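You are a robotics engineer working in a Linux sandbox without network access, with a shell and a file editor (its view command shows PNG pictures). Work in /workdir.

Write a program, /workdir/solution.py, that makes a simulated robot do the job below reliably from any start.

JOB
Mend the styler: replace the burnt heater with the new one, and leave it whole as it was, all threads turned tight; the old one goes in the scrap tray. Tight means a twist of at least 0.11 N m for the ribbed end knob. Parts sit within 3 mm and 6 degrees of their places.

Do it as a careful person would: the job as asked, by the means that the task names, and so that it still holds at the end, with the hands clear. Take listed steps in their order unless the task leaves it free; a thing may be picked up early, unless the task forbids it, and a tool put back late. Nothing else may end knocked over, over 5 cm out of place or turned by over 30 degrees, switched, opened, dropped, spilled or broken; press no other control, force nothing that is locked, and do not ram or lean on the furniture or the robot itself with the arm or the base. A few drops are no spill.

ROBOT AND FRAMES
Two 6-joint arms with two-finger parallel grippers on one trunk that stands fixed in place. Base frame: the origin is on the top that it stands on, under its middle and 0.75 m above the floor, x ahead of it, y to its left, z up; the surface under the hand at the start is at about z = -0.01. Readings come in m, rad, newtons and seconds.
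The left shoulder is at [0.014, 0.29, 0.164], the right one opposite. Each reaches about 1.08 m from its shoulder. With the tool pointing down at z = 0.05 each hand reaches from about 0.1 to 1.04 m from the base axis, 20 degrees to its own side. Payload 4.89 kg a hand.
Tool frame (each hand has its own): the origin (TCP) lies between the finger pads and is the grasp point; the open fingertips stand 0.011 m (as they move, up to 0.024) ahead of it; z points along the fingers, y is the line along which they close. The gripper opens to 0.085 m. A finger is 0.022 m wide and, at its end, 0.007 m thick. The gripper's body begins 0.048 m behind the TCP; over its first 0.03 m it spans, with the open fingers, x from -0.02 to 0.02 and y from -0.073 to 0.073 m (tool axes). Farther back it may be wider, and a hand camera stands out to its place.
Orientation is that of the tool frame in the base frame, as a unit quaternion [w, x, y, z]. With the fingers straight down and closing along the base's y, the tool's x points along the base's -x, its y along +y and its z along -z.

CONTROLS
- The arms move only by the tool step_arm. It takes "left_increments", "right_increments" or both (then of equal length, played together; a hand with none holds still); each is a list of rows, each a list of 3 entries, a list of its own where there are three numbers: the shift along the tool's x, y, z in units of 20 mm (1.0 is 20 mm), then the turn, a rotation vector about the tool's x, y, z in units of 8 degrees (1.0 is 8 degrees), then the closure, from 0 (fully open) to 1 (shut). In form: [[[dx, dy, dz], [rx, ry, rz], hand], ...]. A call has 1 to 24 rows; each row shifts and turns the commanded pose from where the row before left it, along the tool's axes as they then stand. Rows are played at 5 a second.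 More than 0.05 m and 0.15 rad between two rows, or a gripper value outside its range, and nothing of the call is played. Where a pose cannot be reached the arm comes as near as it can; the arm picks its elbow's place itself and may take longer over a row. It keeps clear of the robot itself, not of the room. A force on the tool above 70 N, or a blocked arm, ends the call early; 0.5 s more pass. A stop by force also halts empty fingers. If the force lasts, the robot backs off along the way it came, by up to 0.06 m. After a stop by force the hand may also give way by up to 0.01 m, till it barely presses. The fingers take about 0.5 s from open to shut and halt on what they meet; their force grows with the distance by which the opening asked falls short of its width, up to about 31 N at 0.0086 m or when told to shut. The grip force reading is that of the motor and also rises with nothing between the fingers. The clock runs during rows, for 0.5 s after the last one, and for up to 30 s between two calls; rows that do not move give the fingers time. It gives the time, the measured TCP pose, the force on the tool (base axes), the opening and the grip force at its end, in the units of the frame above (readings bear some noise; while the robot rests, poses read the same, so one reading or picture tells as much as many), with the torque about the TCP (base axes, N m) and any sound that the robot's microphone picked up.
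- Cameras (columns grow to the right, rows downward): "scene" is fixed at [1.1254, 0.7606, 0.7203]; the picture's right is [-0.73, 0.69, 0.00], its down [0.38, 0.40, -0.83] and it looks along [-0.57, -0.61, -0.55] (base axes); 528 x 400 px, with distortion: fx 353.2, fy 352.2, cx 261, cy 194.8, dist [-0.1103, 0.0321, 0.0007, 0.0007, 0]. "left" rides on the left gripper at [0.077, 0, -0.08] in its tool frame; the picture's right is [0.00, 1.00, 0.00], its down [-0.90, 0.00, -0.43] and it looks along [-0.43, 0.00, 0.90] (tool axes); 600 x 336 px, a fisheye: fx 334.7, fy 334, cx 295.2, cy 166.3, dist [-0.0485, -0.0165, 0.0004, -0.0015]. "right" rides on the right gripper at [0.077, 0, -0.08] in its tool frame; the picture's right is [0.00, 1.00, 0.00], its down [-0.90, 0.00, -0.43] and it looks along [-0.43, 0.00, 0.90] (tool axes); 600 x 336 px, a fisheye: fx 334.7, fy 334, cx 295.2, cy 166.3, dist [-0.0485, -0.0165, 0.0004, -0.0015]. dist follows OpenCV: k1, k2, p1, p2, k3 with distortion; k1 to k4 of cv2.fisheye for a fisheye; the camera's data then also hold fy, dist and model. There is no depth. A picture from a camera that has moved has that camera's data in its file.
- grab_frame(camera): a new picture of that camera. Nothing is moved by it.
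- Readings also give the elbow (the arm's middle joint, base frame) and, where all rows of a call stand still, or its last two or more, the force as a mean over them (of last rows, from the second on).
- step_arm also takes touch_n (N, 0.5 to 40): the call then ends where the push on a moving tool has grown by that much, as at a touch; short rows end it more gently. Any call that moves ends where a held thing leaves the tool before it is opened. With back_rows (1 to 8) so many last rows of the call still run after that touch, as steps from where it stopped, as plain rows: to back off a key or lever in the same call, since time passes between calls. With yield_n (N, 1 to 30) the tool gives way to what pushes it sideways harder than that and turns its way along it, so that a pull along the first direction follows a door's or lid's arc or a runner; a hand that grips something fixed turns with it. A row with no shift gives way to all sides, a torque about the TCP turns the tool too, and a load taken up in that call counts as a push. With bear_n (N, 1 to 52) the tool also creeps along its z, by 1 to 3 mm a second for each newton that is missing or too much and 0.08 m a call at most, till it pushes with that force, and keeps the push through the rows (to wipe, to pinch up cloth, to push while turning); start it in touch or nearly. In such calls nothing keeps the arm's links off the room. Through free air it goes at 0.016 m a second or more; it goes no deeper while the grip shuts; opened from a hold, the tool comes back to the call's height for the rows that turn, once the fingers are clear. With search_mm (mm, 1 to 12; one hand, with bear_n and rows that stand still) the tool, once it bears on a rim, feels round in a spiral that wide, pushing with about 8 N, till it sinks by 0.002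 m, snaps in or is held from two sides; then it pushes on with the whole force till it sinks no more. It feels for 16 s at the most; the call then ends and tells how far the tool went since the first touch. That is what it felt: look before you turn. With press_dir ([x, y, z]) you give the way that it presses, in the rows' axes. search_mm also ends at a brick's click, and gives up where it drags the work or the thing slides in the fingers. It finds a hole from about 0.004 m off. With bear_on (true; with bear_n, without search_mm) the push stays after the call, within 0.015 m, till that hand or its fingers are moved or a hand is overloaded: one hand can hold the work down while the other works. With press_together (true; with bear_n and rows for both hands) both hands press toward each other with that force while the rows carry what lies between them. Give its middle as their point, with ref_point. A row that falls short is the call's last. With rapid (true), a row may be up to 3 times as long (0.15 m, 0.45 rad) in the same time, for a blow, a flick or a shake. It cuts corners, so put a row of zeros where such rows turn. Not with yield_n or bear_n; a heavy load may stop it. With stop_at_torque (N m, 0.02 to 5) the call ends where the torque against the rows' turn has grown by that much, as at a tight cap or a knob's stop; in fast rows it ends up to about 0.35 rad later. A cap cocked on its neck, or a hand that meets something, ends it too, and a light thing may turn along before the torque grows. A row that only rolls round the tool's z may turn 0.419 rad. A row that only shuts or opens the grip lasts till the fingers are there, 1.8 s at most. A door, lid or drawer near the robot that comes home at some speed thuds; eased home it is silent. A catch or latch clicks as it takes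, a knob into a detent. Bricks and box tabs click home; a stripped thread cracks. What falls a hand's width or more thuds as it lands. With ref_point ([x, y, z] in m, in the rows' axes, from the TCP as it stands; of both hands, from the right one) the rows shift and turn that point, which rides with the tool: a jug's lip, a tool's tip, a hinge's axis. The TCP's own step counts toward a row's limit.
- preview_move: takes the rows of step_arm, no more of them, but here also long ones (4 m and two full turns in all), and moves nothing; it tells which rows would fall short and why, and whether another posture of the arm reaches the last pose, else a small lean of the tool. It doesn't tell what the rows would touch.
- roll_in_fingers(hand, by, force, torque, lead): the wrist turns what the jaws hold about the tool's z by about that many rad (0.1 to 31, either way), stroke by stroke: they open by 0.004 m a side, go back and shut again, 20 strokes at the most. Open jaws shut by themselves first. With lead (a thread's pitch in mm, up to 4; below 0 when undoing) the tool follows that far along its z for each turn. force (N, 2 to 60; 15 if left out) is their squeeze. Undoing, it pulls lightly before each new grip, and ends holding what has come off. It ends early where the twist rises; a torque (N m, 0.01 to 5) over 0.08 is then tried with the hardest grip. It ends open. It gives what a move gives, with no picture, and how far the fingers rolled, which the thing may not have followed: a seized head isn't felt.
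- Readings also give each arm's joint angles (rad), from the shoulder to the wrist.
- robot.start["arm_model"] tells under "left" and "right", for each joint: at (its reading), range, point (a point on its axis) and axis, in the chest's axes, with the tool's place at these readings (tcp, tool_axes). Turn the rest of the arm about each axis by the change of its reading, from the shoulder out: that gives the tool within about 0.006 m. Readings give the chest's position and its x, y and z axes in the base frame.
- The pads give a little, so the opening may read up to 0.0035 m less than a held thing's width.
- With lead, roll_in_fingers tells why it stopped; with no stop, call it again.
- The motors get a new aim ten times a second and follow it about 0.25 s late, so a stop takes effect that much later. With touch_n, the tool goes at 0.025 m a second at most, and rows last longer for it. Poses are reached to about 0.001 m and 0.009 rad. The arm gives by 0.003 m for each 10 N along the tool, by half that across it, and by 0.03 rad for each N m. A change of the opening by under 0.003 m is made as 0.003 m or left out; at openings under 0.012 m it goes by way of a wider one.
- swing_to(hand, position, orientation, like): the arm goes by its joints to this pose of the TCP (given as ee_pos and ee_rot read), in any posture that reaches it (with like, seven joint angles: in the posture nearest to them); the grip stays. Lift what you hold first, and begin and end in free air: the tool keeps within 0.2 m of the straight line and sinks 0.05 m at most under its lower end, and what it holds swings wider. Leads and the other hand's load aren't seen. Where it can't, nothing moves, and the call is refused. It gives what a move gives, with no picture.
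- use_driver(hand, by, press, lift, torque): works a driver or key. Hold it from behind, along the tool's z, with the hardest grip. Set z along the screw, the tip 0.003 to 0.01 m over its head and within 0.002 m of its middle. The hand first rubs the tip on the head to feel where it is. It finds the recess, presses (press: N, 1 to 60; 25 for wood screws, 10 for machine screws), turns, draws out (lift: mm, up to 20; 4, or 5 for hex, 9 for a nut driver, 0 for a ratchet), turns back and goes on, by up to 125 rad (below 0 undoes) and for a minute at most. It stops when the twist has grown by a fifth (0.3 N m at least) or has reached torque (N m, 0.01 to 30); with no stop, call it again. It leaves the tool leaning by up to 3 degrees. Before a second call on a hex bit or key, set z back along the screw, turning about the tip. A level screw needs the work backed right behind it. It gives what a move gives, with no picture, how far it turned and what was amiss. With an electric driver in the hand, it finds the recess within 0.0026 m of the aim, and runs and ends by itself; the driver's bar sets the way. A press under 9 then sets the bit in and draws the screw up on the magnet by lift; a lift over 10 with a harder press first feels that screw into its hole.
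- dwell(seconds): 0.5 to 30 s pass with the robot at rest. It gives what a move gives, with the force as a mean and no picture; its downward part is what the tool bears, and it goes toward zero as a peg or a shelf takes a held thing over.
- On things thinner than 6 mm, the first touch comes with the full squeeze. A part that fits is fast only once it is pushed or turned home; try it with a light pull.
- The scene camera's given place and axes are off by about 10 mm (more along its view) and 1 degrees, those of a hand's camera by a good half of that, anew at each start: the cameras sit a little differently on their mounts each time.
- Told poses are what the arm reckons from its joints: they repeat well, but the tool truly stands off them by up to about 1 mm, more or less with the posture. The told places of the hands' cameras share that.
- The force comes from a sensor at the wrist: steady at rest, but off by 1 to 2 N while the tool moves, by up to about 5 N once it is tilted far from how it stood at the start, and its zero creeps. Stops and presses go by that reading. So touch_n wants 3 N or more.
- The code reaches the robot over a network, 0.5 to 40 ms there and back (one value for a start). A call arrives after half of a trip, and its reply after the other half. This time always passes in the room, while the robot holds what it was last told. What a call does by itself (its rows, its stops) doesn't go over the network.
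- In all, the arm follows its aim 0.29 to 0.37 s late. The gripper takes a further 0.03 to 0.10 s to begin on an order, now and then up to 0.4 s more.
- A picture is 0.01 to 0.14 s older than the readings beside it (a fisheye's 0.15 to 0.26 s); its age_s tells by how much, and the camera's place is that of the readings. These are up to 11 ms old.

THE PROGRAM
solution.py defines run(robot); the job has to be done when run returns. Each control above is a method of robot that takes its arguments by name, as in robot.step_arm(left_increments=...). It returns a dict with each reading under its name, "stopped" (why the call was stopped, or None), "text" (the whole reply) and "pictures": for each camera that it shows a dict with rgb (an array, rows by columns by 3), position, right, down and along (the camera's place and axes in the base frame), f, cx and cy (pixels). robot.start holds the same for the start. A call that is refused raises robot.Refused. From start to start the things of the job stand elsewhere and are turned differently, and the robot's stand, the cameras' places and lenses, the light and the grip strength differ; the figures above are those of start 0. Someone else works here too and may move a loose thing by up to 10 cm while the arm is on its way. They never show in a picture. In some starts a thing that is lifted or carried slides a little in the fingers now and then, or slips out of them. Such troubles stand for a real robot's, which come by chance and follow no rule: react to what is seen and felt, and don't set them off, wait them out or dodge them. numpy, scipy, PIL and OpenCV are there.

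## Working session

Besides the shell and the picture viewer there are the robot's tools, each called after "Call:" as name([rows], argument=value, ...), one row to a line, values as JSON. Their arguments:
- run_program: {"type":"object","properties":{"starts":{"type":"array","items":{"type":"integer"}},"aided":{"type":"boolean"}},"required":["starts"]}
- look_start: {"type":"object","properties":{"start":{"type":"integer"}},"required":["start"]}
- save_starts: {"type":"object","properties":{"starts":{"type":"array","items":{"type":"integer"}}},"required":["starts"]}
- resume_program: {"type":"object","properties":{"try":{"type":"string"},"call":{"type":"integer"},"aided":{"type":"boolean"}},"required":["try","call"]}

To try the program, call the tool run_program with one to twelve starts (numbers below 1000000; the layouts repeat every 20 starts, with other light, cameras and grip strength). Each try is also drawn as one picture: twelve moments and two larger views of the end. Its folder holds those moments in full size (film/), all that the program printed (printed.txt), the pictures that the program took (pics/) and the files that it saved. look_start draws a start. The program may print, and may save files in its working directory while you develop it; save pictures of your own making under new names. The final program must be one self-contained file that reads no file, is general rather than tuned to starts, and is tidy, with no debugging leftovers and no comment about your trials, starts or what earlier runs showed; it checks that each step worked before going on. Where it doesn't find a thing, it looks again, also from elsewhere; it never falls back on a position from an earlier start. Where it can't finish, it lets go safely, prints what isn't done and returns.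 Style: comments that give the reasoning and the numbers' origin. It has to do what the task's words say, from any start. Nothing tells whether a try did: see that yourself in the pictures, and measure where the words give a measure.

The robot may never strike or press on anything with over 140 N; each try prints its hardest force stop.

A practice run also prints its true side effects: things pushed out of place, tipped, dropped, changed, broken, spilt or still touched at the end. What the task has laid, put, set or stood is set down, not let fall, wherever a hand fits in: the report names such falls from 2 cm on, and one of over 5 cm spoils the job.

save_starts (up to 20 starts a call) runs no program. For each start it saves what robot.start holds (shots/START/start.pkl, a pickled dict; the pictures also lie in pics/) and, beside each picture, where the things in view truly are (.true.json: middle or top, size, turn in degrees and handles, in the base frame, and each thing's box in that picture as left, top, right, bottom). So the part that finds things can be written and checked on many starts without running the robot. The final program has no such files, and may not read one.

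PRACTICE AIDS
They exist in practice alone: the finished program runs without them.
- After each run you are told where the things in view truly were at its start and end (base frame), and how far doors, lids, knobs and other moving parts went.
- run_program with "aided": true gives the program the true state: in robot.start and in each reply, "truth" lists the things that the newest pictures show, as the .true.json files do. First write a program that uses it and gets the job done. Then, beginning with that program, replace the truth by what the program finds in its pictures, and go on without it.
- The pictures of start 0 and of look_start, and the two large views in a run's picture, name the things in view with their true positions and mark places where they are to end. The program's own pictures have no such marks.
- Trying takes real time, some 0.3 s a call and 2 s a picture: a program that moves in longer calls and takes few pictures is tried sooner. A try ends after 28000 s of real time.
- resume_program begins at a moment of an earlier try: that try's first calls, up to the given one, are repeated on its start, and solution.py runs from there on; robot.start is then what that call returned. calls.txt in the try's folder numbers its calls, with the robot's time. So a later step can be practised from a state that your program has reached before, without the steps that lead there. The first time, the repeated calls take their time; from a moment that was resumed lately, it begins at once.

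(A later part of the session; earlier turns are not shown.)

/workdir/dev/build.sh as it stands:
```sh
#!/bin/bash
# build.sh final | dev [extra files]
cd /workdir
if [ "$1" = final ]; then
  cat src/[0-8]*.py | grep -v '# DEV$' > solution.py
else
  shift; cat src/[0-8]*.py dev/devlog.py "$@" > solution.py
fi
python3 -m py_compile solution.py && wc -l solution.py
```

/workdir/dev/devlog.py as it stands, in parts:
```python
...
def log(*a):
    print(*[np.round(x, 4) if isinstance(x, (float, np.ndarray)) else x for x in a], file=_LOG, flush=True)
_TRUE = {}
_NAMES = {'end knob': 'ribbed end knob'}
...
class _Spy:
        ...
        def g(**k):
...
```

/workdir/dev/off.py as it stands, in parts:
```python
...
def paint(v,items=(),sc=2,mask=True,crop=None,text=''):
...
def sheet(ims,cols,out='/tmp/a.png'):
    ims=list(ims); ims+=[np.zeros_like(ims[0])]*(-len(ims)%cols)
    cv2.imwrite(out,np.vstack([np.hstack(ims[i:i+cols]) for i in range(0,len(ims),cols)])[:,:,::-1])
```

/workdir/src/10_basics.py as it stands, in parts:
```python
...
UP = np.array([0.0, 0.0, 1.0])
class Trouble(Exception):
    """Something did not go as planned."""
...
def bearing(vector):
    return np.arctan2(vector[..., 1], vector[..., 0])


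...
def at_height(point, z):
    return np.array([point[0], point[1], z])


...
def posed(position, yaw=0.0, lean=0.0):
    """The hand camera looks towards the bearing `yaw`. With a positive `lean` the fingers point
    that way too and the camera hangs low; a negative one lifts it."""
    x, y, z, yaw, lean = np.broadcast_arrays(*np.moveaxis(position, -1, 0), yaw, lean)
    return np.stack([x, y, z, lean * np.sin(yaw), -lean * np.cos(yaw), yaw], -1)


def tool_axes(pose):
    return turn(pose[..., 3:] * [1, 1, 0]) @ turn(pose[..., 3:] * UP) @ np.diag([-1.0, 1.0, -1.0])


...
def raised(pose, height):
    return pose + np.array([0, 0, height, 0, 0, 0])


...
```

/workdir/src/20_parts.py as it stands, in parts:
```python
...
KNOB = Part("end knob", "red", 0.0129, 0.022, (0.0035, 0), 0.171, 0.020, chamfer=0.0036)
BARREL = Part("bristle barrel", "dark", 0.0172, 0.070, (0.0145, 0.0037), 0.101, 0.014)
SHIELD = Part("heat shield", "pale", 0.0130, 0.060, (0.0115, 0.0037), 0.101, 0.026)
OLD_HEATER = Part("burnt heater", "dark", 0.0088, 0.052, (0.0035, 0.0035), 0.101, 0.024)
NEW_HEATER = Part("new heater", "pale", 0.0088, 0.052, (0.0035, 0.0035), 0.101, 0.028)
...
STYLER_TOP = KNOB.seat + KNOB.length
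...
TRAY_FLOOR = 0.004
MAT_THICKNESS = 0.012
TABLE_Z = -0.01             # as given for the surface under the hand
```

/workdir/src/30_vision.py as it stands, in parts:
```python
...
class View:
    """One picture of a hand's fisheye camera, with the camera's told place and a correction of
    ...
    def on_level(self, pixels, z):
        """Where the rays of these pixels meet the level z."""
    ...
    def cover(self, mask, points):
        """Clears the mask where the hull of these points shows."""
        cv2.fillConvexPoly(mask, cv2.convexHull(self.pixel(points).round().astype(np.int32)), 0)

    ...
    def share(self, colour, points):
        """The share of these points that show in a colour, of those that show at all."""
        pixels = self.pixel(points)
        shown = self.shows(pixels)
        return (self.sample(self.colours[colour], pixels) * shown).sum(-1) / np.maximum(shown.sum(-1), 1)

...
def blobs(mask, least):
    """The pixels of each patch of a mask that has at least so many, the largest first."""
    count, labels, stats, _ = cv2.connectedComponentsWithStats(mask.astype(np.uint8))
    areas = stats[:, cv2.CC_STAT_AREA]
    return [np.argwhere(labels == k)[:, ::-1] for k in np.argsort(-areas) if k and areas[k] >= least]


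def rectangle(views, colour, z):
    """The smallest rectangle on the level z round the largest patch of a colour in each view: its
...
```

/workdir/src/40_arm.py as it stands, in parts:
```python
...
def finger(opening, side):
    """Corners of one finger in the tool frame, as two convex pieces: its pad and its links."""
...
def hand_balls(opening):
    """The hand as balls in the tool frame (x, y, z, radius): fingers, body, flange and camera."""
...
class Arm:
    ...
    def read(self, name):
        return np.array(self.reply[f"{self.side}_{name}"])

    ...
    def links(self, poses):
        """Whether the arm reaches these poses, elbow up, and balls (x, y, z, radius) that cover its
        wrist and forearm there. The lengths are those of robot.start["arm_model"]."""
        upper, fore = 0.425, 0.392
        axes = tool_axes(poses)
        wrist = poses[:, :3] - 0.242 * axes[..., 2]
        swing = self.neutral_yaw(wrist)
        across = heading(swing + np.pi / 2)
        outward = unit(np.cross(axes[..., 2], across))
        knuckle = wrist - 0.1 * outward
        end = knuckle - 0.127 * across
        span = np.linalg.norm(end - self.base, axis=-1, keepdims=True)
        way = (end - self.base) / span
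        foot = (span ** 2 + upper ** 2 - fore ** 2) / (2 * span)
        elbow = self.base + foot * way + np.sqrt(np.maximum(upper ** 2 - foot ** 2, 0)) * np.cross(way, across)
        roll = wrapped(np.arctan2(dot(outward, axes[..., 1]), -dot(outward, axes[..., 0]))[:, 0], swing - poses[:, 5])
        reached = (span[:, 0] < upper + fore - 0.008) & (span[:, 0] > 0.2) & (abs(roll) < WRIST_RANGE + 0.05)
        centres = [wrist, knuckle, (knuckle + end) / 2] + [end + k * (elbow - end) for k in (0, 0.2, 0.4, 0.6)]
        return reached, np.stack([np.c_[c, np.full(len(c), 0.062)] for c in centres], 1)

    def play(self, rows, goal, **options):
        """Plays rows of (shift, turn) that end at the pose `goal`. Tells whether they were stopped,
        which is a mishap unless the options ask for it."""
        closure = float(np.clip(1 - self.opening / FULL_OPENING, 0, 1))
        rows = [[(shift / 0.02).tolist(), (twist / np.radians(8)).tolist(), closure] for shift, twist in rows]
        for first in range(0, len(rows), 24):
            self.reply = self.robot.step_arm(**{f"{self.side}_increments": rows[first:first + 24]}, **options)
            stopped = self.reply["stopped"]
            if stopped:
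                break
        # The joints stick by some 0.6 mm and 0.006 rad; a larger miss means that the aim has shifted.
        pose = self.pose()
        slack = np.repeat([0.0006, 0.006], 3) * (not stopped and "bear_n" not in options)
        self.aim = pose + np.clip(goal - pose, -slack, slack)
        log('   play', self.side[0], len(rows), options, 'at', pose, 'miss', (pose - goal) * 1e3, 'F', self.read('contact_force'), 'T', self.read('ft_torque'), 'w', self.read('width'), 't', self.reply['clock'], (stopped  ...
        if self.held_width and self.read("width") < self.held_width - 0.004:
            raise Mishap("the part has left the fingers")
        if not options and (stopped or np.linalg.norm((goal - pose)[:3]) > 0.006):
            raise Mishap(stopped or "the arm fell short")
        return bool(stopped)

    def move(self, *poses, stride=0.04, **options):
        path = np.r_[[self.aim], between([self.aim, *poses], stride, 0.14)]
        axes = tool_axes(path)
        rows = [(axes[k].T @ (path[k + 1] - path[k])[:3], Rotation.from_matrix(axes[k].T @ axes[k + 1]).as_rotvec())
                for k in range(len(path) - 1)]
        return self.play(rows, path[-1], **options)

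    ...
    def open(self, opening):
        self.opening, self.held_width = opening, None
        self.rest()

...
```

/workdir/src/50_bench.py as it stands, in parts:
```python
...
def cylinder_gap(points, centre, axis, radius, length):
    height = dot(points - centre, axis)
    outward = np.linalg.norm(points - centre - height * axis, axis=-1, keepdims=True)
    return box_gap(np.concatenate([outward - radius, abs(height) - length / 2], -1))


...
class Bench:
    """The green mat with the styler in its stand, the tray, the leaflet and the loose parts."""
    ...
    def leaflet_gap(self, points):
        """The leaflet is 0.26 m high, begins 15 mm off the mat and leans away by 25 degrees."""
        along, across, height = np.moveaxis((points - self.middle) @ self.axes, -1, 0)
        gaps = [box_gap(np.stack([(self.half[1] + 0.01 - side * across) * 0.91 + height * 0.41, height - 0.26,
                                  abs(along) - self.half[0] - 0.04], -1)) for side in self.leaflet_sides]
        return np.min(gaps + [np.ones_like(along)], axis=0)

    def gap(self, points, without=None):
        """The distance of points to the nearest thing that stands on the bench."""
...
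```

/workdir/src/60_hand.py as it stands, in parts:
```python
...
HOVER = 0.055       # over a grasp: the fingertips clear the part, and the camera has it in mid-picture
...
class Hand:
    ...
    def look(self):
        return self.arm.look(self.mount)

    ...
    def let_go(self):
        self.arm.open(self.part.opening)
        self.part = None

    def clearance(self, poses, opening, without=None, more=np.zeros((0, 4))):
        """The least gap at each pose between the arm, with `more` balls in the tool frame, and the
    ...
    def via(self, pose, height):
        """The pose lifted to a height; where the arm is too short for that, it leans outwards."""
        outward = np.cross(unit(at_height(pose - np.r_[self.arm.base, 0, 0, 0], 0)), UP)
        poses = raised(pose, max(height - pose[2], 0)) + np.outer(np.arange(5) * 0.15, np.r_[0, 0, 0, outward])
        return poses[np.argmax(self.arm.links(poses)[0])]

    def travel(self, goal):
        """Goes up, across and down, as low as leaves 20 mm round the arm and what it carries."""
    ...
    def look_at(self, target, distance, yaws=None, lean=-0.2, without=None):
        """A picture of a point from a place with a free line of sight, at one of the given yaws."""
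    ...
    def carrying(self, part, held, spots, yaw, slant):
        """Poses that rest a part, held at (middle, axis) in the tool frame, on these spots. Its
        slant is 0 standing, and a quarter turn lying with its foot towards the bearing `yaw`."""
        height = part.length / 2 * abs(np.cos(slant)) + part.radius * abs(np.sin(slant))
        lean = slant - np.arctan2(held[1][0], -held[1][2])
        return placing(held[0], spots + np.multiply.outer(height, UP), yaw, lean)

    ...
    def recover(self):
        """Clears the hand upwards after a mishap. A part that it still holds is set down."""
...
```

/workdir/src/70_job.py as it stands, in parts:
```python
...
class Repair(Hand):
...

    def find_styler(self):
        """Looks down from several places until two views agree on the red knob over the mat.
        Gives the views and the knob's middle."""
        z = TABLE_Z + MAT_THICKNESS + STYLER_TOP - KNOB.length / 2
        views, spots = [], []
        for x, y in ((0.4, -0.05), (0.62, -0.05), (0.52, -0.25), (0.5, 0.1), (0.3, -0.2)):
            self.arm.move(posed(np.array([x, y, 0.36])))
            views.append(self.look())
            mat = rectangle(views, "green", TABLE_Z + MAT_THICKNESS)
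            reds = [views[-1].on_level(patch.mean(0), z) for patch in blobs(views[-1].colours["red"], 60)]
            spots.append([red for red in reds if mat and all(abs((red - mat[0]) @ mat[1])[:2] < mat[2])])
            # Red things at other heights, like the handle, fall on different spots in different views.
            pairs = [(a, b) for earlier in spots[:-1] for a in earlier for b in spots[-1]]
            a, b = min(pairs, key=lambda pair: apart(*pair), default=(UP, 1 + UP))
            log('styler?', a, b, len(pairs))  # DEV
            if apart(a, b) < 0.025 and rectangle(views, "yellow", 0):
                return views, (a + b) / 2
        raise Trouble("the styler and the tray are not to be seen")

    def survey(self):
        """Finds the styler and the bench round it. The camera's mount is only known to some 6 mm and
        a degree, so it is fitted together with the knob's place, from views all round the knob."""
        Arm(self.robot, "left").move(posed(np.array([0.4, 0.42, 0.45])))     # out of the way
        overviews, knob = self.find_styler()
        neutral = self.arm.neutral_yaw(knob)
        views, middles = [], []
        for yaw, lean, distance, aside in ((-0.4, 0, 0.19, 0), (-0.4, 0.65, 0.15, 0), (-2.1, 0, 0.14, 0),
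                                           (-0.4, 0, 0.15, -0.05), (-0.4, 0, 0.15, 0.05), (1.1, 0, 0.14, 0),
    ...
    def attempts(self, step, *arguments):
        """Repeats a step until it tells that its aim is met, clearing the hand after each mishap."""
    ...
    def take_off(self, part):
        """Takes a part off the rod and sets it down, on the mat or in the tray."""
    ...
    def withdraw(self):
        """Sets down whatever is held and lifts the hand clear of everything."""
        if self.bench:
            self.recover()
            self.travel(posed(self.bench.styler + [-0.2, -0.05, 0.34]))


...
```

Call:
run_program(starts=[0,1,3,5], aided=true)

```text
start 0: the program ran to its end; ended at 42 s after 34 calls; force stops 0; side effects: none; picture: runs/011_start0/film.png
truly, at the start (base frame, m): new heater middle [0.646, -0.012, 0.028], turned -33.0 degrees; heat shield middle [0.747, -0.005, 0.133], turned 180.0 degrees; bristle barrel middle [0.747, -0.005, 0.138], turned 180.0 degrees; ribbed end knob middle [0.747, -0.005, 0.184], turned 180.0 degrees; scrap tray top [0.972, 0.0, 0.006], turned 180.0 degrees; styler leaflet middle [0.726, -0.331, 0.123], turned 178.0 degrees; styler handle middle [0.747, -0.005, 0.096], turned 180.0 degrees
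truly, at the end (base frame, m): new heater middle [0.646, -0.012, 0.028], turned -33.0 degrees; heat shield middle [0.747, -0.005, 0.133], turned 180.0 degrees; bristle barrel middle [0.747, -0.005, 0.138], turned 180.0 degrees; ribbed end knob middle [0.747, -0.005, 0.184], turned 180.0 degrees; scrap tray top [0.972, 0.0, 0.006], turned 180.0 degrees; styler leaflet middle [0.726, -0.331, 0.123], turned 178.0 degrees; styler handle middle [0.747, -0.005, 0.096], turned 180.0 degrees; green work board middle [0.747, -0.06, 0.019], turned 180.0 degrees
Giving up: the end knob is not to be seen from close by. Not done: find the styler; have the new heater standing ready; take the end knob off; take the bristle barrel off; take the heat shield off; take the burnt heater off; lay the burnt heater in the scrap tray; put the new heater on; put the heat shield on; put the bristle barrel on; screw the end knob tight.

start 1: the program crashed; ended at 56 s after 47 calls; force stops 0; side effects: none; picture: runs/011_start1/film.png
truly, at the start (base frame, m): new heater middle [0.604, 0.116, -0.001], turned 180.0 degrees; heat shield middle [0.747, -0.005, 0.133], turned 180.0 degrees; bristle barrel middle [0.747, -0.005, 0.138], turned 180.0 degrees; ribbed end knob middle [0.747, -0.005, 0.184], turned 180.0 degrees; scrap tray top [0.972, 0.0, 0.006], turned 180.0 degrees; styler leaflet middle [0.663, -0.355, 0.123], turned -176.0 degrees; styler handle middle [0.747, -0.005, 0.096], turned 180.0 degrees
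truly, at the end (base frame, m): new heater middle [0.604, 0.116, -0.001], turned 180.0 degrees; heat shield middle [0.747, -0.005, 0.133], turned 180.0 degrees; bristle barrel middle [0.747, -0.005, 0.138], turned 180.0 degrees; burnt heater middle [0.747, -0.005, 0.129], turned 180.0 degrees; scrap tray top [0.972, 0.0, 0.006], turned 180.0 degrees; styler handle middle [0.747, -0.005, 0.096], turned 180.0 degrees; green work board middle [0.747, -0.06, 0.019], turned 180.0 degrees; scrap tray middle [0.972, 0.0, 0.015], turned 180.0 degrees
Traceback (most recent call last):
  File "solution.py", line 1299, in run
    _run(_Spy(robot)); log('END real', time.time() - _T0)
    ~~~~^^^^^^^^^^^^^
  File "solution.py", line 1255, in run
    step(*arguments)
    ~~~~^^^^^^^^^^^^
  File "solution.py", line 1030, in attempts
    if step(*arguments):
       ~~~~^^^^^^^^^^^^
  File "solution.py", line 1048, in stand_up
    self.turn_over(part)
    ~~~~~~~~~~~~~~^^^^^^
  File "solution.py", line 916, in turn_over
    poses = grasp(centre, axis, *options.T)
  File "solution.py", line 912, in grasp
    return placing(np.multiply.outer(ahead, UP), centre + 0.003 * axis, yaw, lean)
  File "solution.py", line 80, in placing
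    pose[..., :3] -= tool_axes(pose) @ local
                     ~~~~~~~~~~~~~~~~^~~~~~~
ValueError: matmul: Input operand 1 has a mismatch in its core dimension 0, with gufunc signature (n?,k),(k,m?)->(n?,m?) (size 70 is different from 3)

start 3: the program ran to its end; ended at 512 s after 334 calls; force stops 0; side effects: none; picture: runs/011_start3/film.png
truly, at the start (base frame, m): new heater middle [0.717, -0.082, 0.028], turned 129.0 degrees; bristle barrel middle [0.747, -0.005, 0.138], turned -180.0 degrees; ribbed end knob middle [0.747, -0.005, 0.184], turned -180.0 degrees; scrap tray top [0.972, 0.0, 0.006], turned -180.0 degrees; styler handle middle [0.747, -0.005, 0.096], turned -180.0 degrees
truly, at the end (base frame, m): new heater middle [0.747, -0.005, 0.129], turned -170.0 degrees; bristle barrel middle [0.747, -0.005, 0.138], turned 177.0 degrees; ribbed end knob middle [0.747, -0.005, 0.184], turned 94.0 degrees; burnt heater middle [0.96, -0.006, 0.015], turned -60.0 degrees; scrap tray top [0.972, 0.0, 0.006], turned -180.0 degrees; styler handle middle [0.747, -0.005, 0.096], turned 177.0 degrees; green work board middle [0.747, -0.06, 0.019], turned -180.0 degrees; styler leaflet middle [0.701, -0.362, 0.123], turned -175.0 degrees
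Trying again: the part has left the fingers.
The styler is mended.

start 5: the program ran to its end; ended at 451 s after 284 calls; force stops 0; side effects: none; picture: runs/011_start5/film.png
truly, at the start (base frame, m): new heater middle [0.736, 0.076, 0.028], turned -78.0 degrees; bristle barrel middle [0.747, -0.005, 0.138], turned -180.0 degrees; ribbed end knob middle [0.747, -0.005, 0.184], turned -180.0 degrees; scrap tray top [0.972, 0.0, 0.006], turned -180.0 degrees
truly, at the end (base frame, m): new heater middle [0.747, -0.005, 0.129], turned -138.0 degrees; bristle barrel middle [0.747, -0.005, 0.138], turned -174.0 degrees; ribbed end knob middle [0.747, -0.005, 0.184], turned 99.0 degrees; burnt heater middle [0.959, -0.009, 0.015], turned -66.0 degrees; scrap tray top [0.972, 0.0, 0.006], turned 180.0 degrees; styler handle middle [0.747, -0.005, 0.096], turned 179.0 degrees; green work board middle [0.747, -0.06, 0.019], turned 180.0 degrees
The styler is mended.
```

```bash
cd /workdir; wc -l src/*; grep -v "play\|pic" runs/011_start0/log.txt | cut -c1-200; echo; grep -v "play\|pic " runs/011_start3/log.txt | cut -c1-220
```

```text
   96 src/10_basics.py
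   37 src/20_parts.py
  243 src/30_vision.py
  149 src/40_arm.py
  131 src/50_bench.py
  296 src/60_hand.py
  311 src/70_job.py
 1263 total
===== find the styler real 0
styler? [0. 0. 1.] [1. 1. 2.] 0
styler? [ 0.5904 -0.177   0.184 ] [ 0.5765 -0.1919  0.184 ] 12
END real 50.0196

===== find the styler real 0
styler? [0. 0. 1.] [1. 1. 2.] 0
styler? [ 0.6089 -0.0174  0.184 ] [ 0.6731 -0.0183  0.184 ] 3
styler? [ 0.6731 -0.0183  0.184 ] [ 0.6408 -0.0732  0.184 ] 4
styler? [ 0.744  -0.0031  0.184 ] [ 0.7463 -0.0056  0.184 ] 20
calibrated [-0.5438  3.1926  8.2232] [-0.0711 -0.0649 -0.1834] [ 0.7464 -0.0047  0.1844] [0.7223 0.619  0.6424 0.7905 0.7543 0.7817 0.7022 0.7698 0.7173]
      TRUE end knob err [-0.6  0.3  0.4] at [0.747, -0.005, 0.184] tilt 0 yaw -180.0
bench [ 0.7481 -0.0591  0.0024] [0.31   0.1498] [0.9802 0.0011 0.0024] [-1]
===== have the new heater standing ready real 58
  sighting new heater 0.6203 [ 0.7184 -0.0812  0.0284] [-0. -0.  1.]
  inspect new heater [ 0.7184 -0.0812  0.0284] [(0.91, [0.716, -0.081, 0.028], np.True_), (0.69, [0.719, -0.076, 0.011], np.False_)]
      TRUE new heater err [-0.8  0.5  0.4] at [0.717, -0.082, 0.028] tilt 0 yaw 129.0
   grain top 1.1037 foot 12.1904
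  orient new heater (array([ 0.716 , -0.0814,  0.0283]), array([-0.0002,  0.0002,  1.    ]))
      TRUE new heater err [-1.   0.6  0.3] at [0.717, -0.082, 0.028] tilt 0 yaw 129.0
===== take the end knob off real 78
  on rod end knob 0.6684 [-0.1187  0.0745 -0.1063]
      TRUE end knob err [-0.7  0.4  0.3] at [0.747, -0.005, 0.184] tilt 0 yaw -180.0
  pull 7 0.08
   in hand end knob 0.6699 moved [-0.1513  0.4454  0.1045] axis [ 0.0017 -0.0009  1.    ]
      TRUE end knob err [ 0.1  0.5 -0.2] at [0.617, 0.051, 0.104] tilt 0 yaw 119.0
  set_down end knob [0.6178 0.0508 0.0024] [ 0.     -0.1049  0.    ] green 1.0
===== take the bristle barrel off real 201
  on rod bristle barrel 0.4841 [ 0.1932 -0.3435 -0.4524]
      TRUE bristle barrel err [-0.4  1.  -0.1] at [0.747, -0.006, 0.138] tilt 0 yaw -175.0
   in hand bristle barrel 0.5949 moved [0.6113 0.4659 0.9962] axis [0.0121 0.002  0.9999]
      TRUE bristle barrel err [-0.1  0.4 -0.9] at [0.599, -0.07, 0.129] tilt 0 yaw -172.0
  set_down bristle barrel [ 0.5981 -0.0693  0.0024] [ 0.     -0.1147  0.    ] green 1.0
===== take the heat shield off real 224
  on rod heat shield 0.5707 [ 0.0832 -0.0102 -1.1011]
      TRUE heat shield err [-0.5  0.3 -0.7] at [0.747, -0.005, 0.133] tilt 0 yaw -176.0
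   in hand heat shield 0.7955 moved [ 0.4556  0.5575 -1.0264] axis [0.0092 0.0018 1.    ]
      TRUE heat shield err [-0.3  0.7 -0.4] at [0.498, -0.011, 0.122] tilt 0 yaw -176.0
  set_down heat shield [ 0.4979 -0.0096  0.0024] [ 0.     -0.1146  0.    ] green 1.0
===== take the burnt heater off real 248
  on rod burnt heater 0.481 [ 0.0858 -0.1592 -0.4397]
      TRUE burnt heater err [-0.5  0.2 -0.1] at [0.747, -0.005, 0.129] tilt 0 yaw -176.0
   in hand burnt heater 0.6946 moved [ 0.2093  0.429  -0.2006] axis [-0.0037 -0.0052  1.    ]
      TRUE burnt heater err [-0.2 -0.1  0.4] at [0.747, -0.004, 0.241] tilt 0 yaw -177.0
  tray [30.3142 30.    ] [0.0006]
===== lay the burnt heater in the scrap tray real 275
  tray at [0.9761 0.0038 0.0024] dark 0.0758
===== put the new heater on real 278
  inspect new heater [ 0.716  -0.0814  0.0283] [(0.89, [0.716, -0.082, 0.028], np.True_), (0.68, [0.718, -0.077, 0.011], np.False_)]
      TRUE new heater err [-0.6  0.5  0.4] at [0.717, -0.082, 0.028] tilt 0 yaw 129.0
  pick new heater 0.8408 [ 0.7163 -0.0813  0.0285] [-0.      0.0002  1.    ]
      TRUE new heater err [-0.7  0.7  0.5] at [0.717, -0.082, 0.028] tilt 0 yaw 129.0
   in hand new heater 0.6758 moved [-0.1052  0.1816 -0.9727] axis [0.0025 0.001  1.    ]
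      TRUE new heater err [-1.1 -0.1 -0. ] at [0.748, -0.005, 0.252] tilt 0 yaw -162.0
   in hand new heater 0.4149 moved [-0.205   0.2406 -0.6853] axis [ 0.0009 -0.0071  1.    ]
      TRUE new heater err [-1.4  0.2  0. ] at [0.748, -0.005, 0.129] tilt 0 yaw -162.0
  thread_on new heater short 0.3641 off [ 0.4523 -0.3385]
  on rod new heater 0.7702 [-0.2272 -0.1073  1.046 ]
      TRUE new heater err [-1.8  0.2  1.4] at [0.748, -0.005, 0.129] tilt 0 yaw -162.0
===== put the heat shield on real 315
  inspect heat shield [ 0.4979 -0.0096  0.0324] [(0.59, [0.497, -0.009, 0.032], np.True_), (0.33, [0.518, -0.019, 0.015], np.False_)]
      TRUE heat shield err [-0.8 -0.   0.3] at [0.498, -0.009, 0.032] tilt 0 yaw -176.0
  pick heat shield 0.7044 [ 0.4969 -0.0089  0.0322] [-0.0001 -0.0001  1.    ]
      TRUE heat shield err [-1.1  0.1  0.2] at [0.498, -0.009, 0.032] tilt 0 yaw -176.0
   in hand heat shield 0.7342 moved [ 0.1646  0.4697 -0.082 ] axis [0.0019 0.0024 1.    ]
      TRUE heat shield err [-0.7  0.4 -0.4] at [0.747, -0.005, 0.256] tilt 0 yaw -176.0
   in hand heat shield 0.4548 moved [-0.009   0.4648 -0.2403] axis [-0.0033  0.0019  1.    ]
      TRUE heat shield err [-0.7  0.7 -0.1] at [0.747, -0.005, 0.133] tilt 0 yaw -176.0
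  thread_on heat shield short -0.2109 off [-0.0288 -0.0807]
  on rod heat shield 0.5601 [ 0.1758  0.421  -0.1992]
      TRUE heat shield err [-0.4  0.7  0.2] at [0.747, -0.005, 0.133] tilt 0 yaw -176.0
===== put the bristle barrel on real 348
  inspect bristle barrel [ 0.5981 -0.0693  0.0374] [(0.59, [0.598, -0.069, 0.037], np.True_), (0.41, [0.651, 0.016, 0.02], np.False_)]
      TRUE bristle barrel err [-0.1  0.2  0.2] at [0.598, -0.069, 0.037] tilt 0 yaw -171.0
  pick bristle barrel 0.62 [ 0.5976 -0.0688  0.0371] [-0.0002 -0.0001  1.    ]
      TRUE bristle barrel err [-0.4  0.2  0.1] at [0.598, -0.069, 0.037] tilt 0 yaw -171.0
MISHAP the part has left the fingers
  sighting bristle barrel 0.6267 [ 0.6021 -0.0583  0.0373] [-0.0001 -0.0001  1.    ]
  inspect bristle barrel [ 0.6021 -0.0583  0.0373] [(0.6, [0.701, -0.003, 0.065], np.False_), (0.5, [0.601, -0.059, 0.037], np.True_)]
      TRUE bristle barrel err [99.4 57.2 27.6] at [0.602, -0.06, 0.037] tilt 0 yaw -177.0
  inspect bristle barrel [ 0.7014 -0.0028  0.0646] [(0.24, [0.612, 0.042, 0.037], np.True_), (0.17, [0.61, 0.039, 0.02], np.False_)]
  sighting bristle barrel 0.4044 [ 0.7096 -0.013   0.0645] [ 0.0096 -0.9999 -0.0034]
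  inspect bristle barrel [ 0.7096 -0.013   0.0645] [(0.32, [0.703, -0.013, 0.065], np.False_), (0.22, [0.612, 0.037, 0.037], np.True_)]
  sighting bristle barrel 0.2716 [0.5764 0.0379 0.0374] [-0.  0.  1.]
  sighting bristle barrel 0.5174 [ 0.9462 -0.0146  0.0236] [-0.0114  0.9999  0.0063]
  inspect bristle barrel [ 0.9462 -0.0146  0.0236] [(0.38, [0.938, -0.003, 0.024], np.False_), (0.25, [0.945, -0.017, 0.041], np.True_)]
  sighting bristle barrel 0.4393 [ 0.7462 -0.0238  0.0646] [ 0.1027 -0.9947 -0.004 ]
  inspect bristle barrel [ 0.7462 -0.0238  0.0646] [(0.67, [0.601, -0.06, 0.037], np.True_), (0.43, [0.735, -0.051, 0.065], np.False_)]
      TRUE bristle barrel err [-0.6 -0.1  0.3] at [0.602, -0.06, 0.037] tilt 0 yaw -177.0
  inspect bristle barrel [ 0.6014 -0.0601  0.0373] [(0.76, [0.317, 0.215, 0.008], np.False_), (0.52, [0.601, -0.059, 0.037], np.True_)]
      TRUE bristle barrel err [-284.6  275.4  -29.4] at [0.602, -0.06, 0.037] tilt 0 yaw -177.0
  inspect bristle barrel [0.3174 0.2154 0.0076] [(0.33, [0.439, 0.069, 0.02], np.False_), (0.1, [0.411, 0.101, 0.025], np.True_)]
  sighting bristle barrel 0.2606 [ 0.602  -0.0588  0.0374] [-0.  0.  1.]
  sighting bristle barrel 0.5387 [ 0.5992 -0.0593  0.0373] [ 0.     -0.0001  1.    ]
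  inspect bristle barrel [ 0.5992 -0.0593  0.0373] [(0.53, [0.601, -0.059, 0.037], np.True_), (0.36, [0.582, -0.069, 0.02], np.False_)]
      TRUE bristle barrel err [-1.   0.9  0.3] at [0.602, -0.06, 0.037] tilt 0 yaw -177.0
   grain top 2.5773 foot 11.875
  orient bristle barrel (array([ 0.6004, -0.059 ,  0.0371]), array([ 0.0001, -0.    ,  1.    ]))
      TRUE bristle barrel err [-1.6  1.   0.1] at [0.602, -0.06, 0.037] tilt 0 yaw -177.0
  pick bristle barrel 0.5839 [ 0.6009 -0.059   0.0369] [ 0.     -0.0001  1.    ]
      TRUE bristle barrel err [-1.1  1.  -0.1] at [0.602, -0.06, 0.037] tilt 0 yaw -177.0
   in hand bristle barrel 0.5439 moved [ 0.7973  0.2787 -0.6783] axis [0.0108 0.0014 0.9999]
      TRUE bristle barrel err [-0.2  0.8 -0.6] at [0.747, -0.005, 0.261] tilt 0 yaw -177.0
   in hand bristle barrel 0.2114 moved [ 0.3793  0.3522 -0.3592] axis [-0.0074 -0.0041  1.    ]
      TRUE bristle barrel err [-0.2  0.8 -0.5] at [0.747, -0.005, 0.138] tilt 0 yaw -177.0
  thread_on bristle barrel short -0.5334 off [0.0816 0.162 ]
  on rod bristle barrel 0.4681 [ 0.0595  0.4288 -0.9106]
      TRUE bristle barrel err [-0.6  0.8 -0.5] at [0.747, -0.005, 0.138] tilt 0 yaw -177.0
===== screw the end knob tight real 466
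  inspect end knob [0.6178 0.0508 0.0134] [(0.77, [0.617, 0.052, 0.013], np.True_), (0.48, [0.616, 0.051, 0.015], np.False_)]
      TRUE end knob err [-1.1  0.8  0.3] at [0.618, 0.051, 0.013] tilt 0 yaw 118.0
  pick end knob 0.7454 [0.6174 0.0516 0.0132] [-0.  0.  1.]
      TRUE end knob err [-0.6  0.6  0.2] at [0.618, 0.051, 0.013] tilt 0 yaw 118.0
   in hand end knob 0.6597 moved [-0.0426  0.5437 -0.6992] axis [ 0.0011 -0.0017  1.    ]
      TRUE end knob err [ 0.1  0.5 -0.5] at [0.746, -0.005, 0.237] tilt 0 yaw 118.0
   in hand end knob 0.6578 moved [-0.2107  0.4582 -0.3383] axis [ 0.0051 -0.0018  1.    ]
      TRUE end knob err [-0.5  0.7 -0.2] at [0.747, -0.005, 0.19] tilt 0 yaw 118.0
  thread_on end knob short -0.1903 off [ 0.3458 -0.1252]
  twist 0.01
  twist 0.02
  twist 0.14
  twist 0.13
  twist 0.16
  twist 0.18
  twist 0.2
  twist 0.22
  twist 0.25
  on rod end knob 0.761 [-0.2678 -0.031  -0.2543]
      TRUE end knob err [-0.9  0.3  0.1] at [0.747, -0.005, 0.184] tilt 0 yaw 94.0
END real 639.2487
```

```bash
cd /workdir; grep -A1 "barrel" runs/011_start5/log.txt | grep TRUE | cut -c1-200; grep -B7 -A3 MISHAP runs/011_start3/log.txt | cut -c1-330
cat >> dev/off.py <<'E'
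def load(run,n,mount=None):
    d=sorted(glob.glob(f'/workdir/runs/{run}'))[0]
    pic,tr,rep=pickle.load(open(f'{d}/w{n:03d}.pkl','rb'))
    v=View(pic,np.load(d+'/mount.npy') if mount is None else mount); v.raw=pic['rgb']; v.rep=rep
    w,x,y,z=rep['right_ee_rot']; v.R=Rotation.from_quat([x,y,z,w]).as_matrix(); v.p=np.array(rep['right_ee_pos'])
    for side in (1,-1):
        for piece in finger(rep['right_width'],side): v.cover(v.uncovered,v.p+piece@v.R.T)
    v.truth={t['name']:t for t in tr or []}
    return v
E
python3 - <<'E'
exec(open('/workdir/dev/off.py').read())
ims=[]
for r,ns in (('011_start0',(1,2)),('011_start3',(1,2,3,4))):
    for n in ns:
        v=load(r,n,np.zeros(6)); im=paint(v,[],sc=1,text=f'{r} {n}'); im[v.colours['red']]=(255,0,255); ims.append(im)
sheet(ims,2)
E
```

```text
      TRUE bristle barrel err [1.  1.  0.1] at [0.747, -0.006, 0.138] tilt 0 yaw -177.0
      TRUE bristle barrel err [ 0.7  0.8 -0.8] at [0.677, -0.131, 0.128] tilt 1 yaw -174.0
      TRUE bristle barrel err [0.3 0.6 0. ] at [0.678, -0.131, 0.037] tilt 0 yaw -174.0
      TRUE bristle barrel err [ 0.5  0.7 -0.1] at [0.678, -0.131, 0.037] tilt 0 yaw -174.0
      TRUE bristle barrel err [0.9 0.3 0. ] at [0.746, -0.005, 0.264] tilt 0 yaw -170.0
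      TRUE bristle barrel err [ 0.5  0.7 -0.4] at [0.747, -0.005, 0.138] tilt 0 yaw -170.0
      TRUE bristle barrel err [ 1.6  0.5 -0.9] at [0.746, -0.005, 0.138] tilt 0 yaw -170.0
   pic 37
  pick bristle barrel 0.62 [ 0.5976 -0.0688  0.0371] [-0.0002 -0.0001  1.    ]
      TRUE bristle barrel err [-0.4  0.2  0.1] at [0.598, -0.069, 0.037] tilt 0 yaw -171.0
   play r 1 {} at [ 0.5975 -0.0691  0.1361  0.002  -0.004  -0.002 ] miss [-0.0519 -0.2643  0.0608  1.996  -4.002  -2.    ] F [-0.1 -0.1  0. ] T [ 0.03 -0.03 -0.01] w 0.057 t 289.7 
   play r 12 {'touch_n': 3.5} at [ 0.597  -0.0688  0.0805  0.002  -0.002  -0.002 ] miss [-0.5519  0.0357 -0.3948  1.998  -2.002  -2.    ] F [ 0.1 -0.1  0.5] T [ 0.01 -0.01  0.01] w 0.057 t 292.8 
   play r 1 {} at [ 0.597  -0.0688  0.0807  0.002  -0.004  -0.002 ] miss [-0.5519  0.0357 -0.1948  1.996  -4.002  -2.    ] F [-0.4 -0.3  1.1] T [ 0.   -0.07  0.01] w 0.0339 t 293.8 
   play r 3 {} at [ 0.5969 -0.0687  0.1208  0.002  -0.002  -0.002 ] miss [-0.6519  0.1357 -0.0948  1.998  -2.002  -2.    ] F [ 0.3 -0.6 -0.1] T [0.1  0.03 0.  ] w 0.0227 t 295.2 stopped in row 3 (right hand): the held thing left the tool; the commanded pose is now the measured one
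MISHAP the part has left the fingers
   play r 1 {} at [ 0.5969 -0.0687  0.1208  0.002  -0.002  -0.002 ] miss [0. 0. 0. 0. 0. 0.] F [ 0.5 -0.2 -0.4] T [0.04 0.05 0.  ] w 0.048 t 296.2 
   play r 4 {} at [ 0.5965 -0.069   0.1908  0.002  -0.004  -0.002 ] miss [-0.4   -0.3   -0.    -0.002 -2.     0.   ] F [-0.1 -0.6  0.2] T [ 0.09 -0.03  0.01] w 0.048 t 297.6 
   play r 1 {} at [ 0.5966 -0.069   0.1908  0.002  -0.004  -0.002 ] miss [-0.3   -0.3   -0.    -0.002 -2.     0.   ] F [-0.2 -0.4  0. ] T [ 0.05 -0.04  0.01] w 0.0848 t 298.7 
```

View /tmp/a.png

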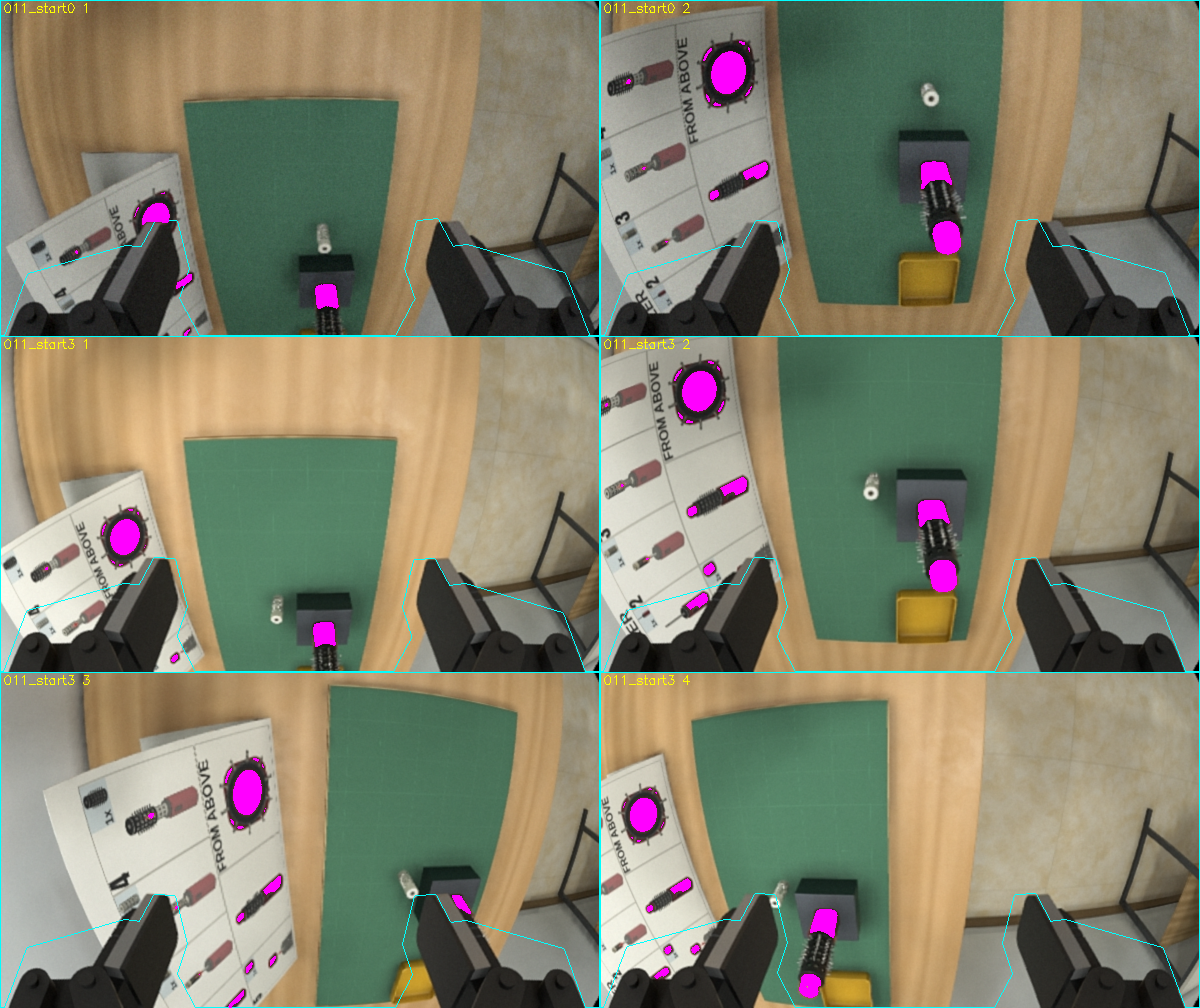

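```bash
cd /workdir; python3 - <<'E'
s=open('/workdir/src/70_job.py').read()
old=s[s.index('    def find_styler'):s.index('    def survey')]
new='''    def find_styler(self):
        """Looks down from several places until the mat, the tray and the styler have shown. Gives
        the views and the knob's middle. The leaflet has red on it too, but only the knob stands
        over the mat with the dark barrel and the red handle plumb under it."""
        level = TABLE_Z + MAT_THICKNESS
        handle, barrel = (np.linspace(low, high, 6)[:, None] * UP for low, high in ((0.06, 0.085), (0.125, 0.15)))
        views = []
        for x, y in ((0.45, -0.05), (0.62, -0.05), (0.55, 0.1), (0.55, -0.22), (0.72, -0.12), (0.3, -0.1)):
            self.arm.move(posed(np.array([x, y, 0.36])))
            views.append(self.look())
            mat = rectangle(views, "green", level)
            if len(views) < 2 or not mat or not rectangle(views, "yellow", level):
                continue
            for view in views[::-1]:
                for patch in blobs(view.colours["red"], 100):
                    knob = view.on_level(patch.mean(0), level + STYLER_TOP - KNOB.length / 2)
                    foot = at_height(knob, level)
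                    if (all(abs((foot - mat[0]) @ mat[1])[:2] < mat[2])
                            and view.share("red", foot + handle) > 0.5 > view.share("red", foot + barrel)):
                        return views, knob
        raise Trouble("the styler and the tray are not to be seen")

'''
s=s.replace(old,new)
open('/workdir/src/70_job.py','w').write(s)
s=open('/workdir/src/10_basics.py').read()
s=s.replace("pose[..., :3] -= tool_axes(pose) @ local","pose[..., :3] -= (tool_axes(pose) @ local[..., None])[..., 0]")
open('/workdir/src/10_basics.py','w').write(s)
E
cat >> dev/off.py <<'E'
class FakeRobot:
    def __init__(s,k=0): s.start=pickle.load(open(f'/workdir/shots/{k}/start.pkl','rb'))
def offline(run,views=(1,2),styler=(0.747,-0.005,0.002)):
    H=Repair(FakeRobot()); H.bench=Bench([load(run,n) for n in views],np.array(styler)); return H
E
python3 - <<'E'
exec(open('/workdir/dev/off.py').read())
H=offline('011_start3'); B=H.bench
print(B.tray,B.middle,B.half)
H.part=OLD_HEATER; H.centre=np.array([0,0,0.026]); H.axis=np.array([0,0,-1.])
floor=B.tray+TRAY_FLOOR*UP
for sl in (30,36,42,48,54):
    yaw=bearing(floor-H.arm.base)+np.linspace(-0.6,0.6,13)
    poses=H.carrying(OLD_HEATER,(H.centre,H.axis),floor,yaw,np.full(13,np.radians(sl)))
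    print(sl,(H.clearance(poses,OLD_HEATER.opening)*1e3).round(0),H.arm.links(raised(poses,HOVER))[0]*1)
    p=poses[6]; loc=hand_balls(OLD_HEATER.opening); pts=p[:3]+loc[:,:3]@tool_axes(p).T; g=B.gap(pts)-loc[:,3]; k=g.argmin(); print('    ',loc[k],pts[k],g[k], (pts[:,2]-loc[:,3]).min())
E
grep -n "inspect bristle\|sighting bristle\|pic " runs/011_start3/log.txt | grep -B1 "bristle" | grep -o "pic [0-9]*" | tr '\n' ' '
```

```text
[0.979 0.003 0.002] [ 0.748 -0.059  0.002] [0.31 0.15]
30 [-36. -39. -40. -35. -27. -17.  -6.   2.  -6. -13. -20. -27. -35.] [0 1 1 1 1 1 1 1 1 1 1 1 0]
     [ 0.011 -0.028  0.022  0.   ] [ 0.98  -0.027  0.03 ] 0.014210661453785285 0.03046550714598301
36 [-61. -63. -61. -47. -33. -19.  -6.  -5. -13. -21. -29. -37. -44.] [1 1 1 1 1 1 1 1 1 1 1 1 1]
     [ 0.011 -0.028  0.022  0.   ] [ 0.98  -0.027  0.029] 0.013997934155639609 0.028529113027192115
42 [-66. -65. -56. -43. -28. -14.  -4. -13. -23. -32. -41. -49. -57.] [1 1 1 1 1 1 1 1 1 1 1 1 1]
     [ 0.011 -0.034  0.006  0.   ] [ 0.973 -0.037  0.038] 0.01200105710427464 0.02634588523155531
48 [-52. -53. -47. -41. -29. -12. -12. -24. -38. -51. -62. -71. -79.] [1 1 1 1 1 1 1 1 1 1 1 1 1]
     [ 0.011 -0.034  0.006  0.   ] [ 0.973 -0.037  0.035] 0.008611423281247295 0.02088259187161177
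54 [ -43.  -58.  -71.  -60.  -39.  -18.  -26.  -42.  -58.  -72.  -85.  -95. -104.] [1 1 1 1 1 1 1 1 1 1 1 1 1]
     [ 0.011 -0.034  0.006  0.   ] [ 0.972 -0.037  0.031] 0.005339747748372876 0.0041998005997875044
pic 36 pic 38 pic 39 pic 40 pic 41 pic 42 pic 43 pic 44 pic 45 pic 46 pic 47 pic 48 
```

```bash
cd /workdir; python3 - <<'E'
exec(open('/workdir/dev/off.py').read())
H=offline('011_start3'); B=H.bench
H.part=OLD_HEATER; H.centre=np.array([0,0,0.026]); H.axis=np.array([0,0,-1.])
floor=B.tray+TRAY_FLOOR*UP
for sl,dy in ((26,0),(30,0),(30,0.1),(30,0.2),(42,0),(42,0.14)):
    yaw=bearing(floor-H.arm.base)+np.array([dy])
    poses=H.carrying(OLD_HEATER,(H.centre,H.axis),floor,yaw,np.full(1,np.radians(sl)))
    r,L=H.arm.links(poses); P=L[0,:,:3]
    print(sl,dy,r,'wrist',P[0],'knuckle',P[1],'end',P[3]); print('   leaf',(B.leaflet_gap(P)*1e3).round(),'axis dist',(cylinder_gap(P,B.styler,UP,0.003,2*0.184)*1e3).round())
import json
for i in range(20):
    t=[x for x in json.load(open(glob.glob(f'shots/{i}/pics/*scene*.true.json')[0]))['things'] if 'leaflet' in x['name']]
    if t: print(i,t[0]['centre'][:2],t[0]['yaw'],end=' | ')
E
```

```text
26 0 [ True] wrist [ 0.872 -0.046  0.274] knuckle [ 0.786 -0.071  0.231] end [ 0.821 -0.193  0.231]
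   leaf [269. 228. 173. 117. 102.  87.  71.] axis dist [156.  86. 143. 204. 215. 250. 303.]
30 0 [ True] wrist [ 0.857 -0.053  0.265] knuckle [ 0.774 -0.077  0.215] end [ 0.808 -0.199  0.215]
   leaf [259. 217. 161. 106.  94.  82.  71.] axis dist [141.  79. 140. 203. 218. 257. 312.]
30 0.1 [ True] wrist [ 0.863 -0.065  0.265] knuckle [ 0.779 -0.088  0.216] end [ 0.812 -0.21   0.216]
   leaf [248. 207. 152.  96.  85.  74.  64.] axis dist [150.  91. 152. 214. 228. 265. 317.]
30 0.2 [ True] wrist [ 0.871 -0.076  0.265] knuckle [ 0.785 -0.098  0.218] end [ 0.816 -0.221  0.218]
   leaf [238. 199. 143.  87.  76.  66.  56.] axis dist [160. 102. 163. 226. 237. 272. 322.]
42 0 [ True] wrist [ 0.816 -0.072  0.23 ] knuckle [ 0.744 -0.092  0.164] end [ 0.778 -0.214  0.164]
   leaf [227. 182. 126.  71.  66.  62.  58.] axis dist [103.  84. 146. 208. 229. 271. 326.]
42 0.14 [ True] wrist [ 0.828 -0.094  0.23 ] knuckle [ 0.754 -0.112  0.166] end [ 0.784 -0.235  0.166]
   leaf [207. 164. 108.  52.  50.  47.  45.] axis dist [125. 104. 167. 230. 247. 285. 336.]
0 [0.726, -0.331] 178.0 | 1 [0.663, -0.355] -176.0 | 2 [0.808, -0.339] -176.0 | 4 [0.728, -0.465] -176.0 | 6 [0.711, -0.335] -177.0 | 7 [0.716, -0.369] -176.0 | 8 [0.697, -0.369] -173.0 | 10 [0.804, -0.338] -180.0 | 11 [0.769, -0.37] 175.0 | 14 [0.72, -0.329] -179.0 | 16 [0.823, -0.37] -170.0 | 19 [0.637, -0.325] 179.0 | 
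```

```bash
cd /workdir; python3 - <<'E'
s=open('/workdir/src/40_arm.py').read()
old=s[s.index("        centres = [wrist, knuckle"):s.index("    def play")]
new='''        centres = [wrist - 0.02 * axes[..., 2], (wrist + knuckle) / 2, knuckle - 0.01 * outward,
                   (knuckle + end) / 2, end - 0.02 * across] + [end + k * (elbow - end) for k in np.arange(1, 6) / 8]
        return reached, np.stack([np.c_[c, np.full(len(c), 0.046)] for c in centres], 1)

'''
s=s.replace(old,new)
open('/workdir/src/40_arm.py','w').write(s)
E
cat > dev/e9.py <<'E'
def run(robot):
    spy=_Spy(robot); R=Repair(spy); R.tried=set(); A=R.arm
    rng=np.random.default_rng(int(robot.start['right_ee_pos'][0]*1e4))
    R.survey(); S=R.bench.styler
    try: R.attempts(R.stand_up,NEW_HEATER)
    except Trouble as e: print('standup',e); R.recover()
    spots={KNOB:(-0.2,0.0),BARREL:(-0.2,-0.1),SHIELD:(-0.1,-0.1),OLD_HEATER:(-0.26,-0.05)}
    def drop(*a):
        part=R.part; q=S+[*spots[part],0]
        R.travel(posed(q+(0.1+0.12*rng.random())*UP,0.0,0.0))
        A.move(posed(A.aim[:3],rng.uniform(-1,1),rng.uniform(-0.5,0.5) if part is not KNOB else -1.0))
        R.let_go(); spy.dwell(seconds=3)
        A.move(posed(at_height(A.aim,0.3))); A.open(0.085); R.look()
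        t=_TRUE.get(_NAMES.get(part.name,part.name)); print(part.name,'from',q[:2].round(2),t and (t['centre'],t['tilt']))
    R.set_down=drop; R.lay_in_tray=drop
    for part in (KNOB,BARREL,SHIELD,OLD_HEATER):
        try: R.take_off(part)
        except Trouble as e: print(part.name,e); R.part=None; R.recover()
    known={}
    B=R.bench
    for along, across, yaw in ((-0.3, 0, 0), (-0.1, -0.05, 0), (-0.1, 0, 2.8), (-0.08, -0.1, 1.2), (-0.1, 0.05, -1.5)):
        R.travel(R.via(posed(B.middle + B.axes @ [along, across, 0.3], yaw), 0)); R.look(); log('STATION'); known.update(_TRUE)
    for part in (KNOB,BARREL,SHIELD,OLD_HEATER):
        t=known.get(_NAMES.get(part.name,part.name))
        if not t or t['centre'][2]<-0.05: continue
        c=np.array(t['centre'])
        for d,yaws,lean in [(0.2,None,-0.2),(0.16,[1.2],0.0),(0.16,[-1.0],0.5),(0.16,[2.4],0.4)]:
            try:
                if R.look_at(c,d,yaws,lean,without=part): log('CLOSE',part.name,t)
            except Trouble as e: log('no',e)
    R.withdraw()
E
dev/build.sh dev dev/e9.py
```

```text
1334 solution.py
```

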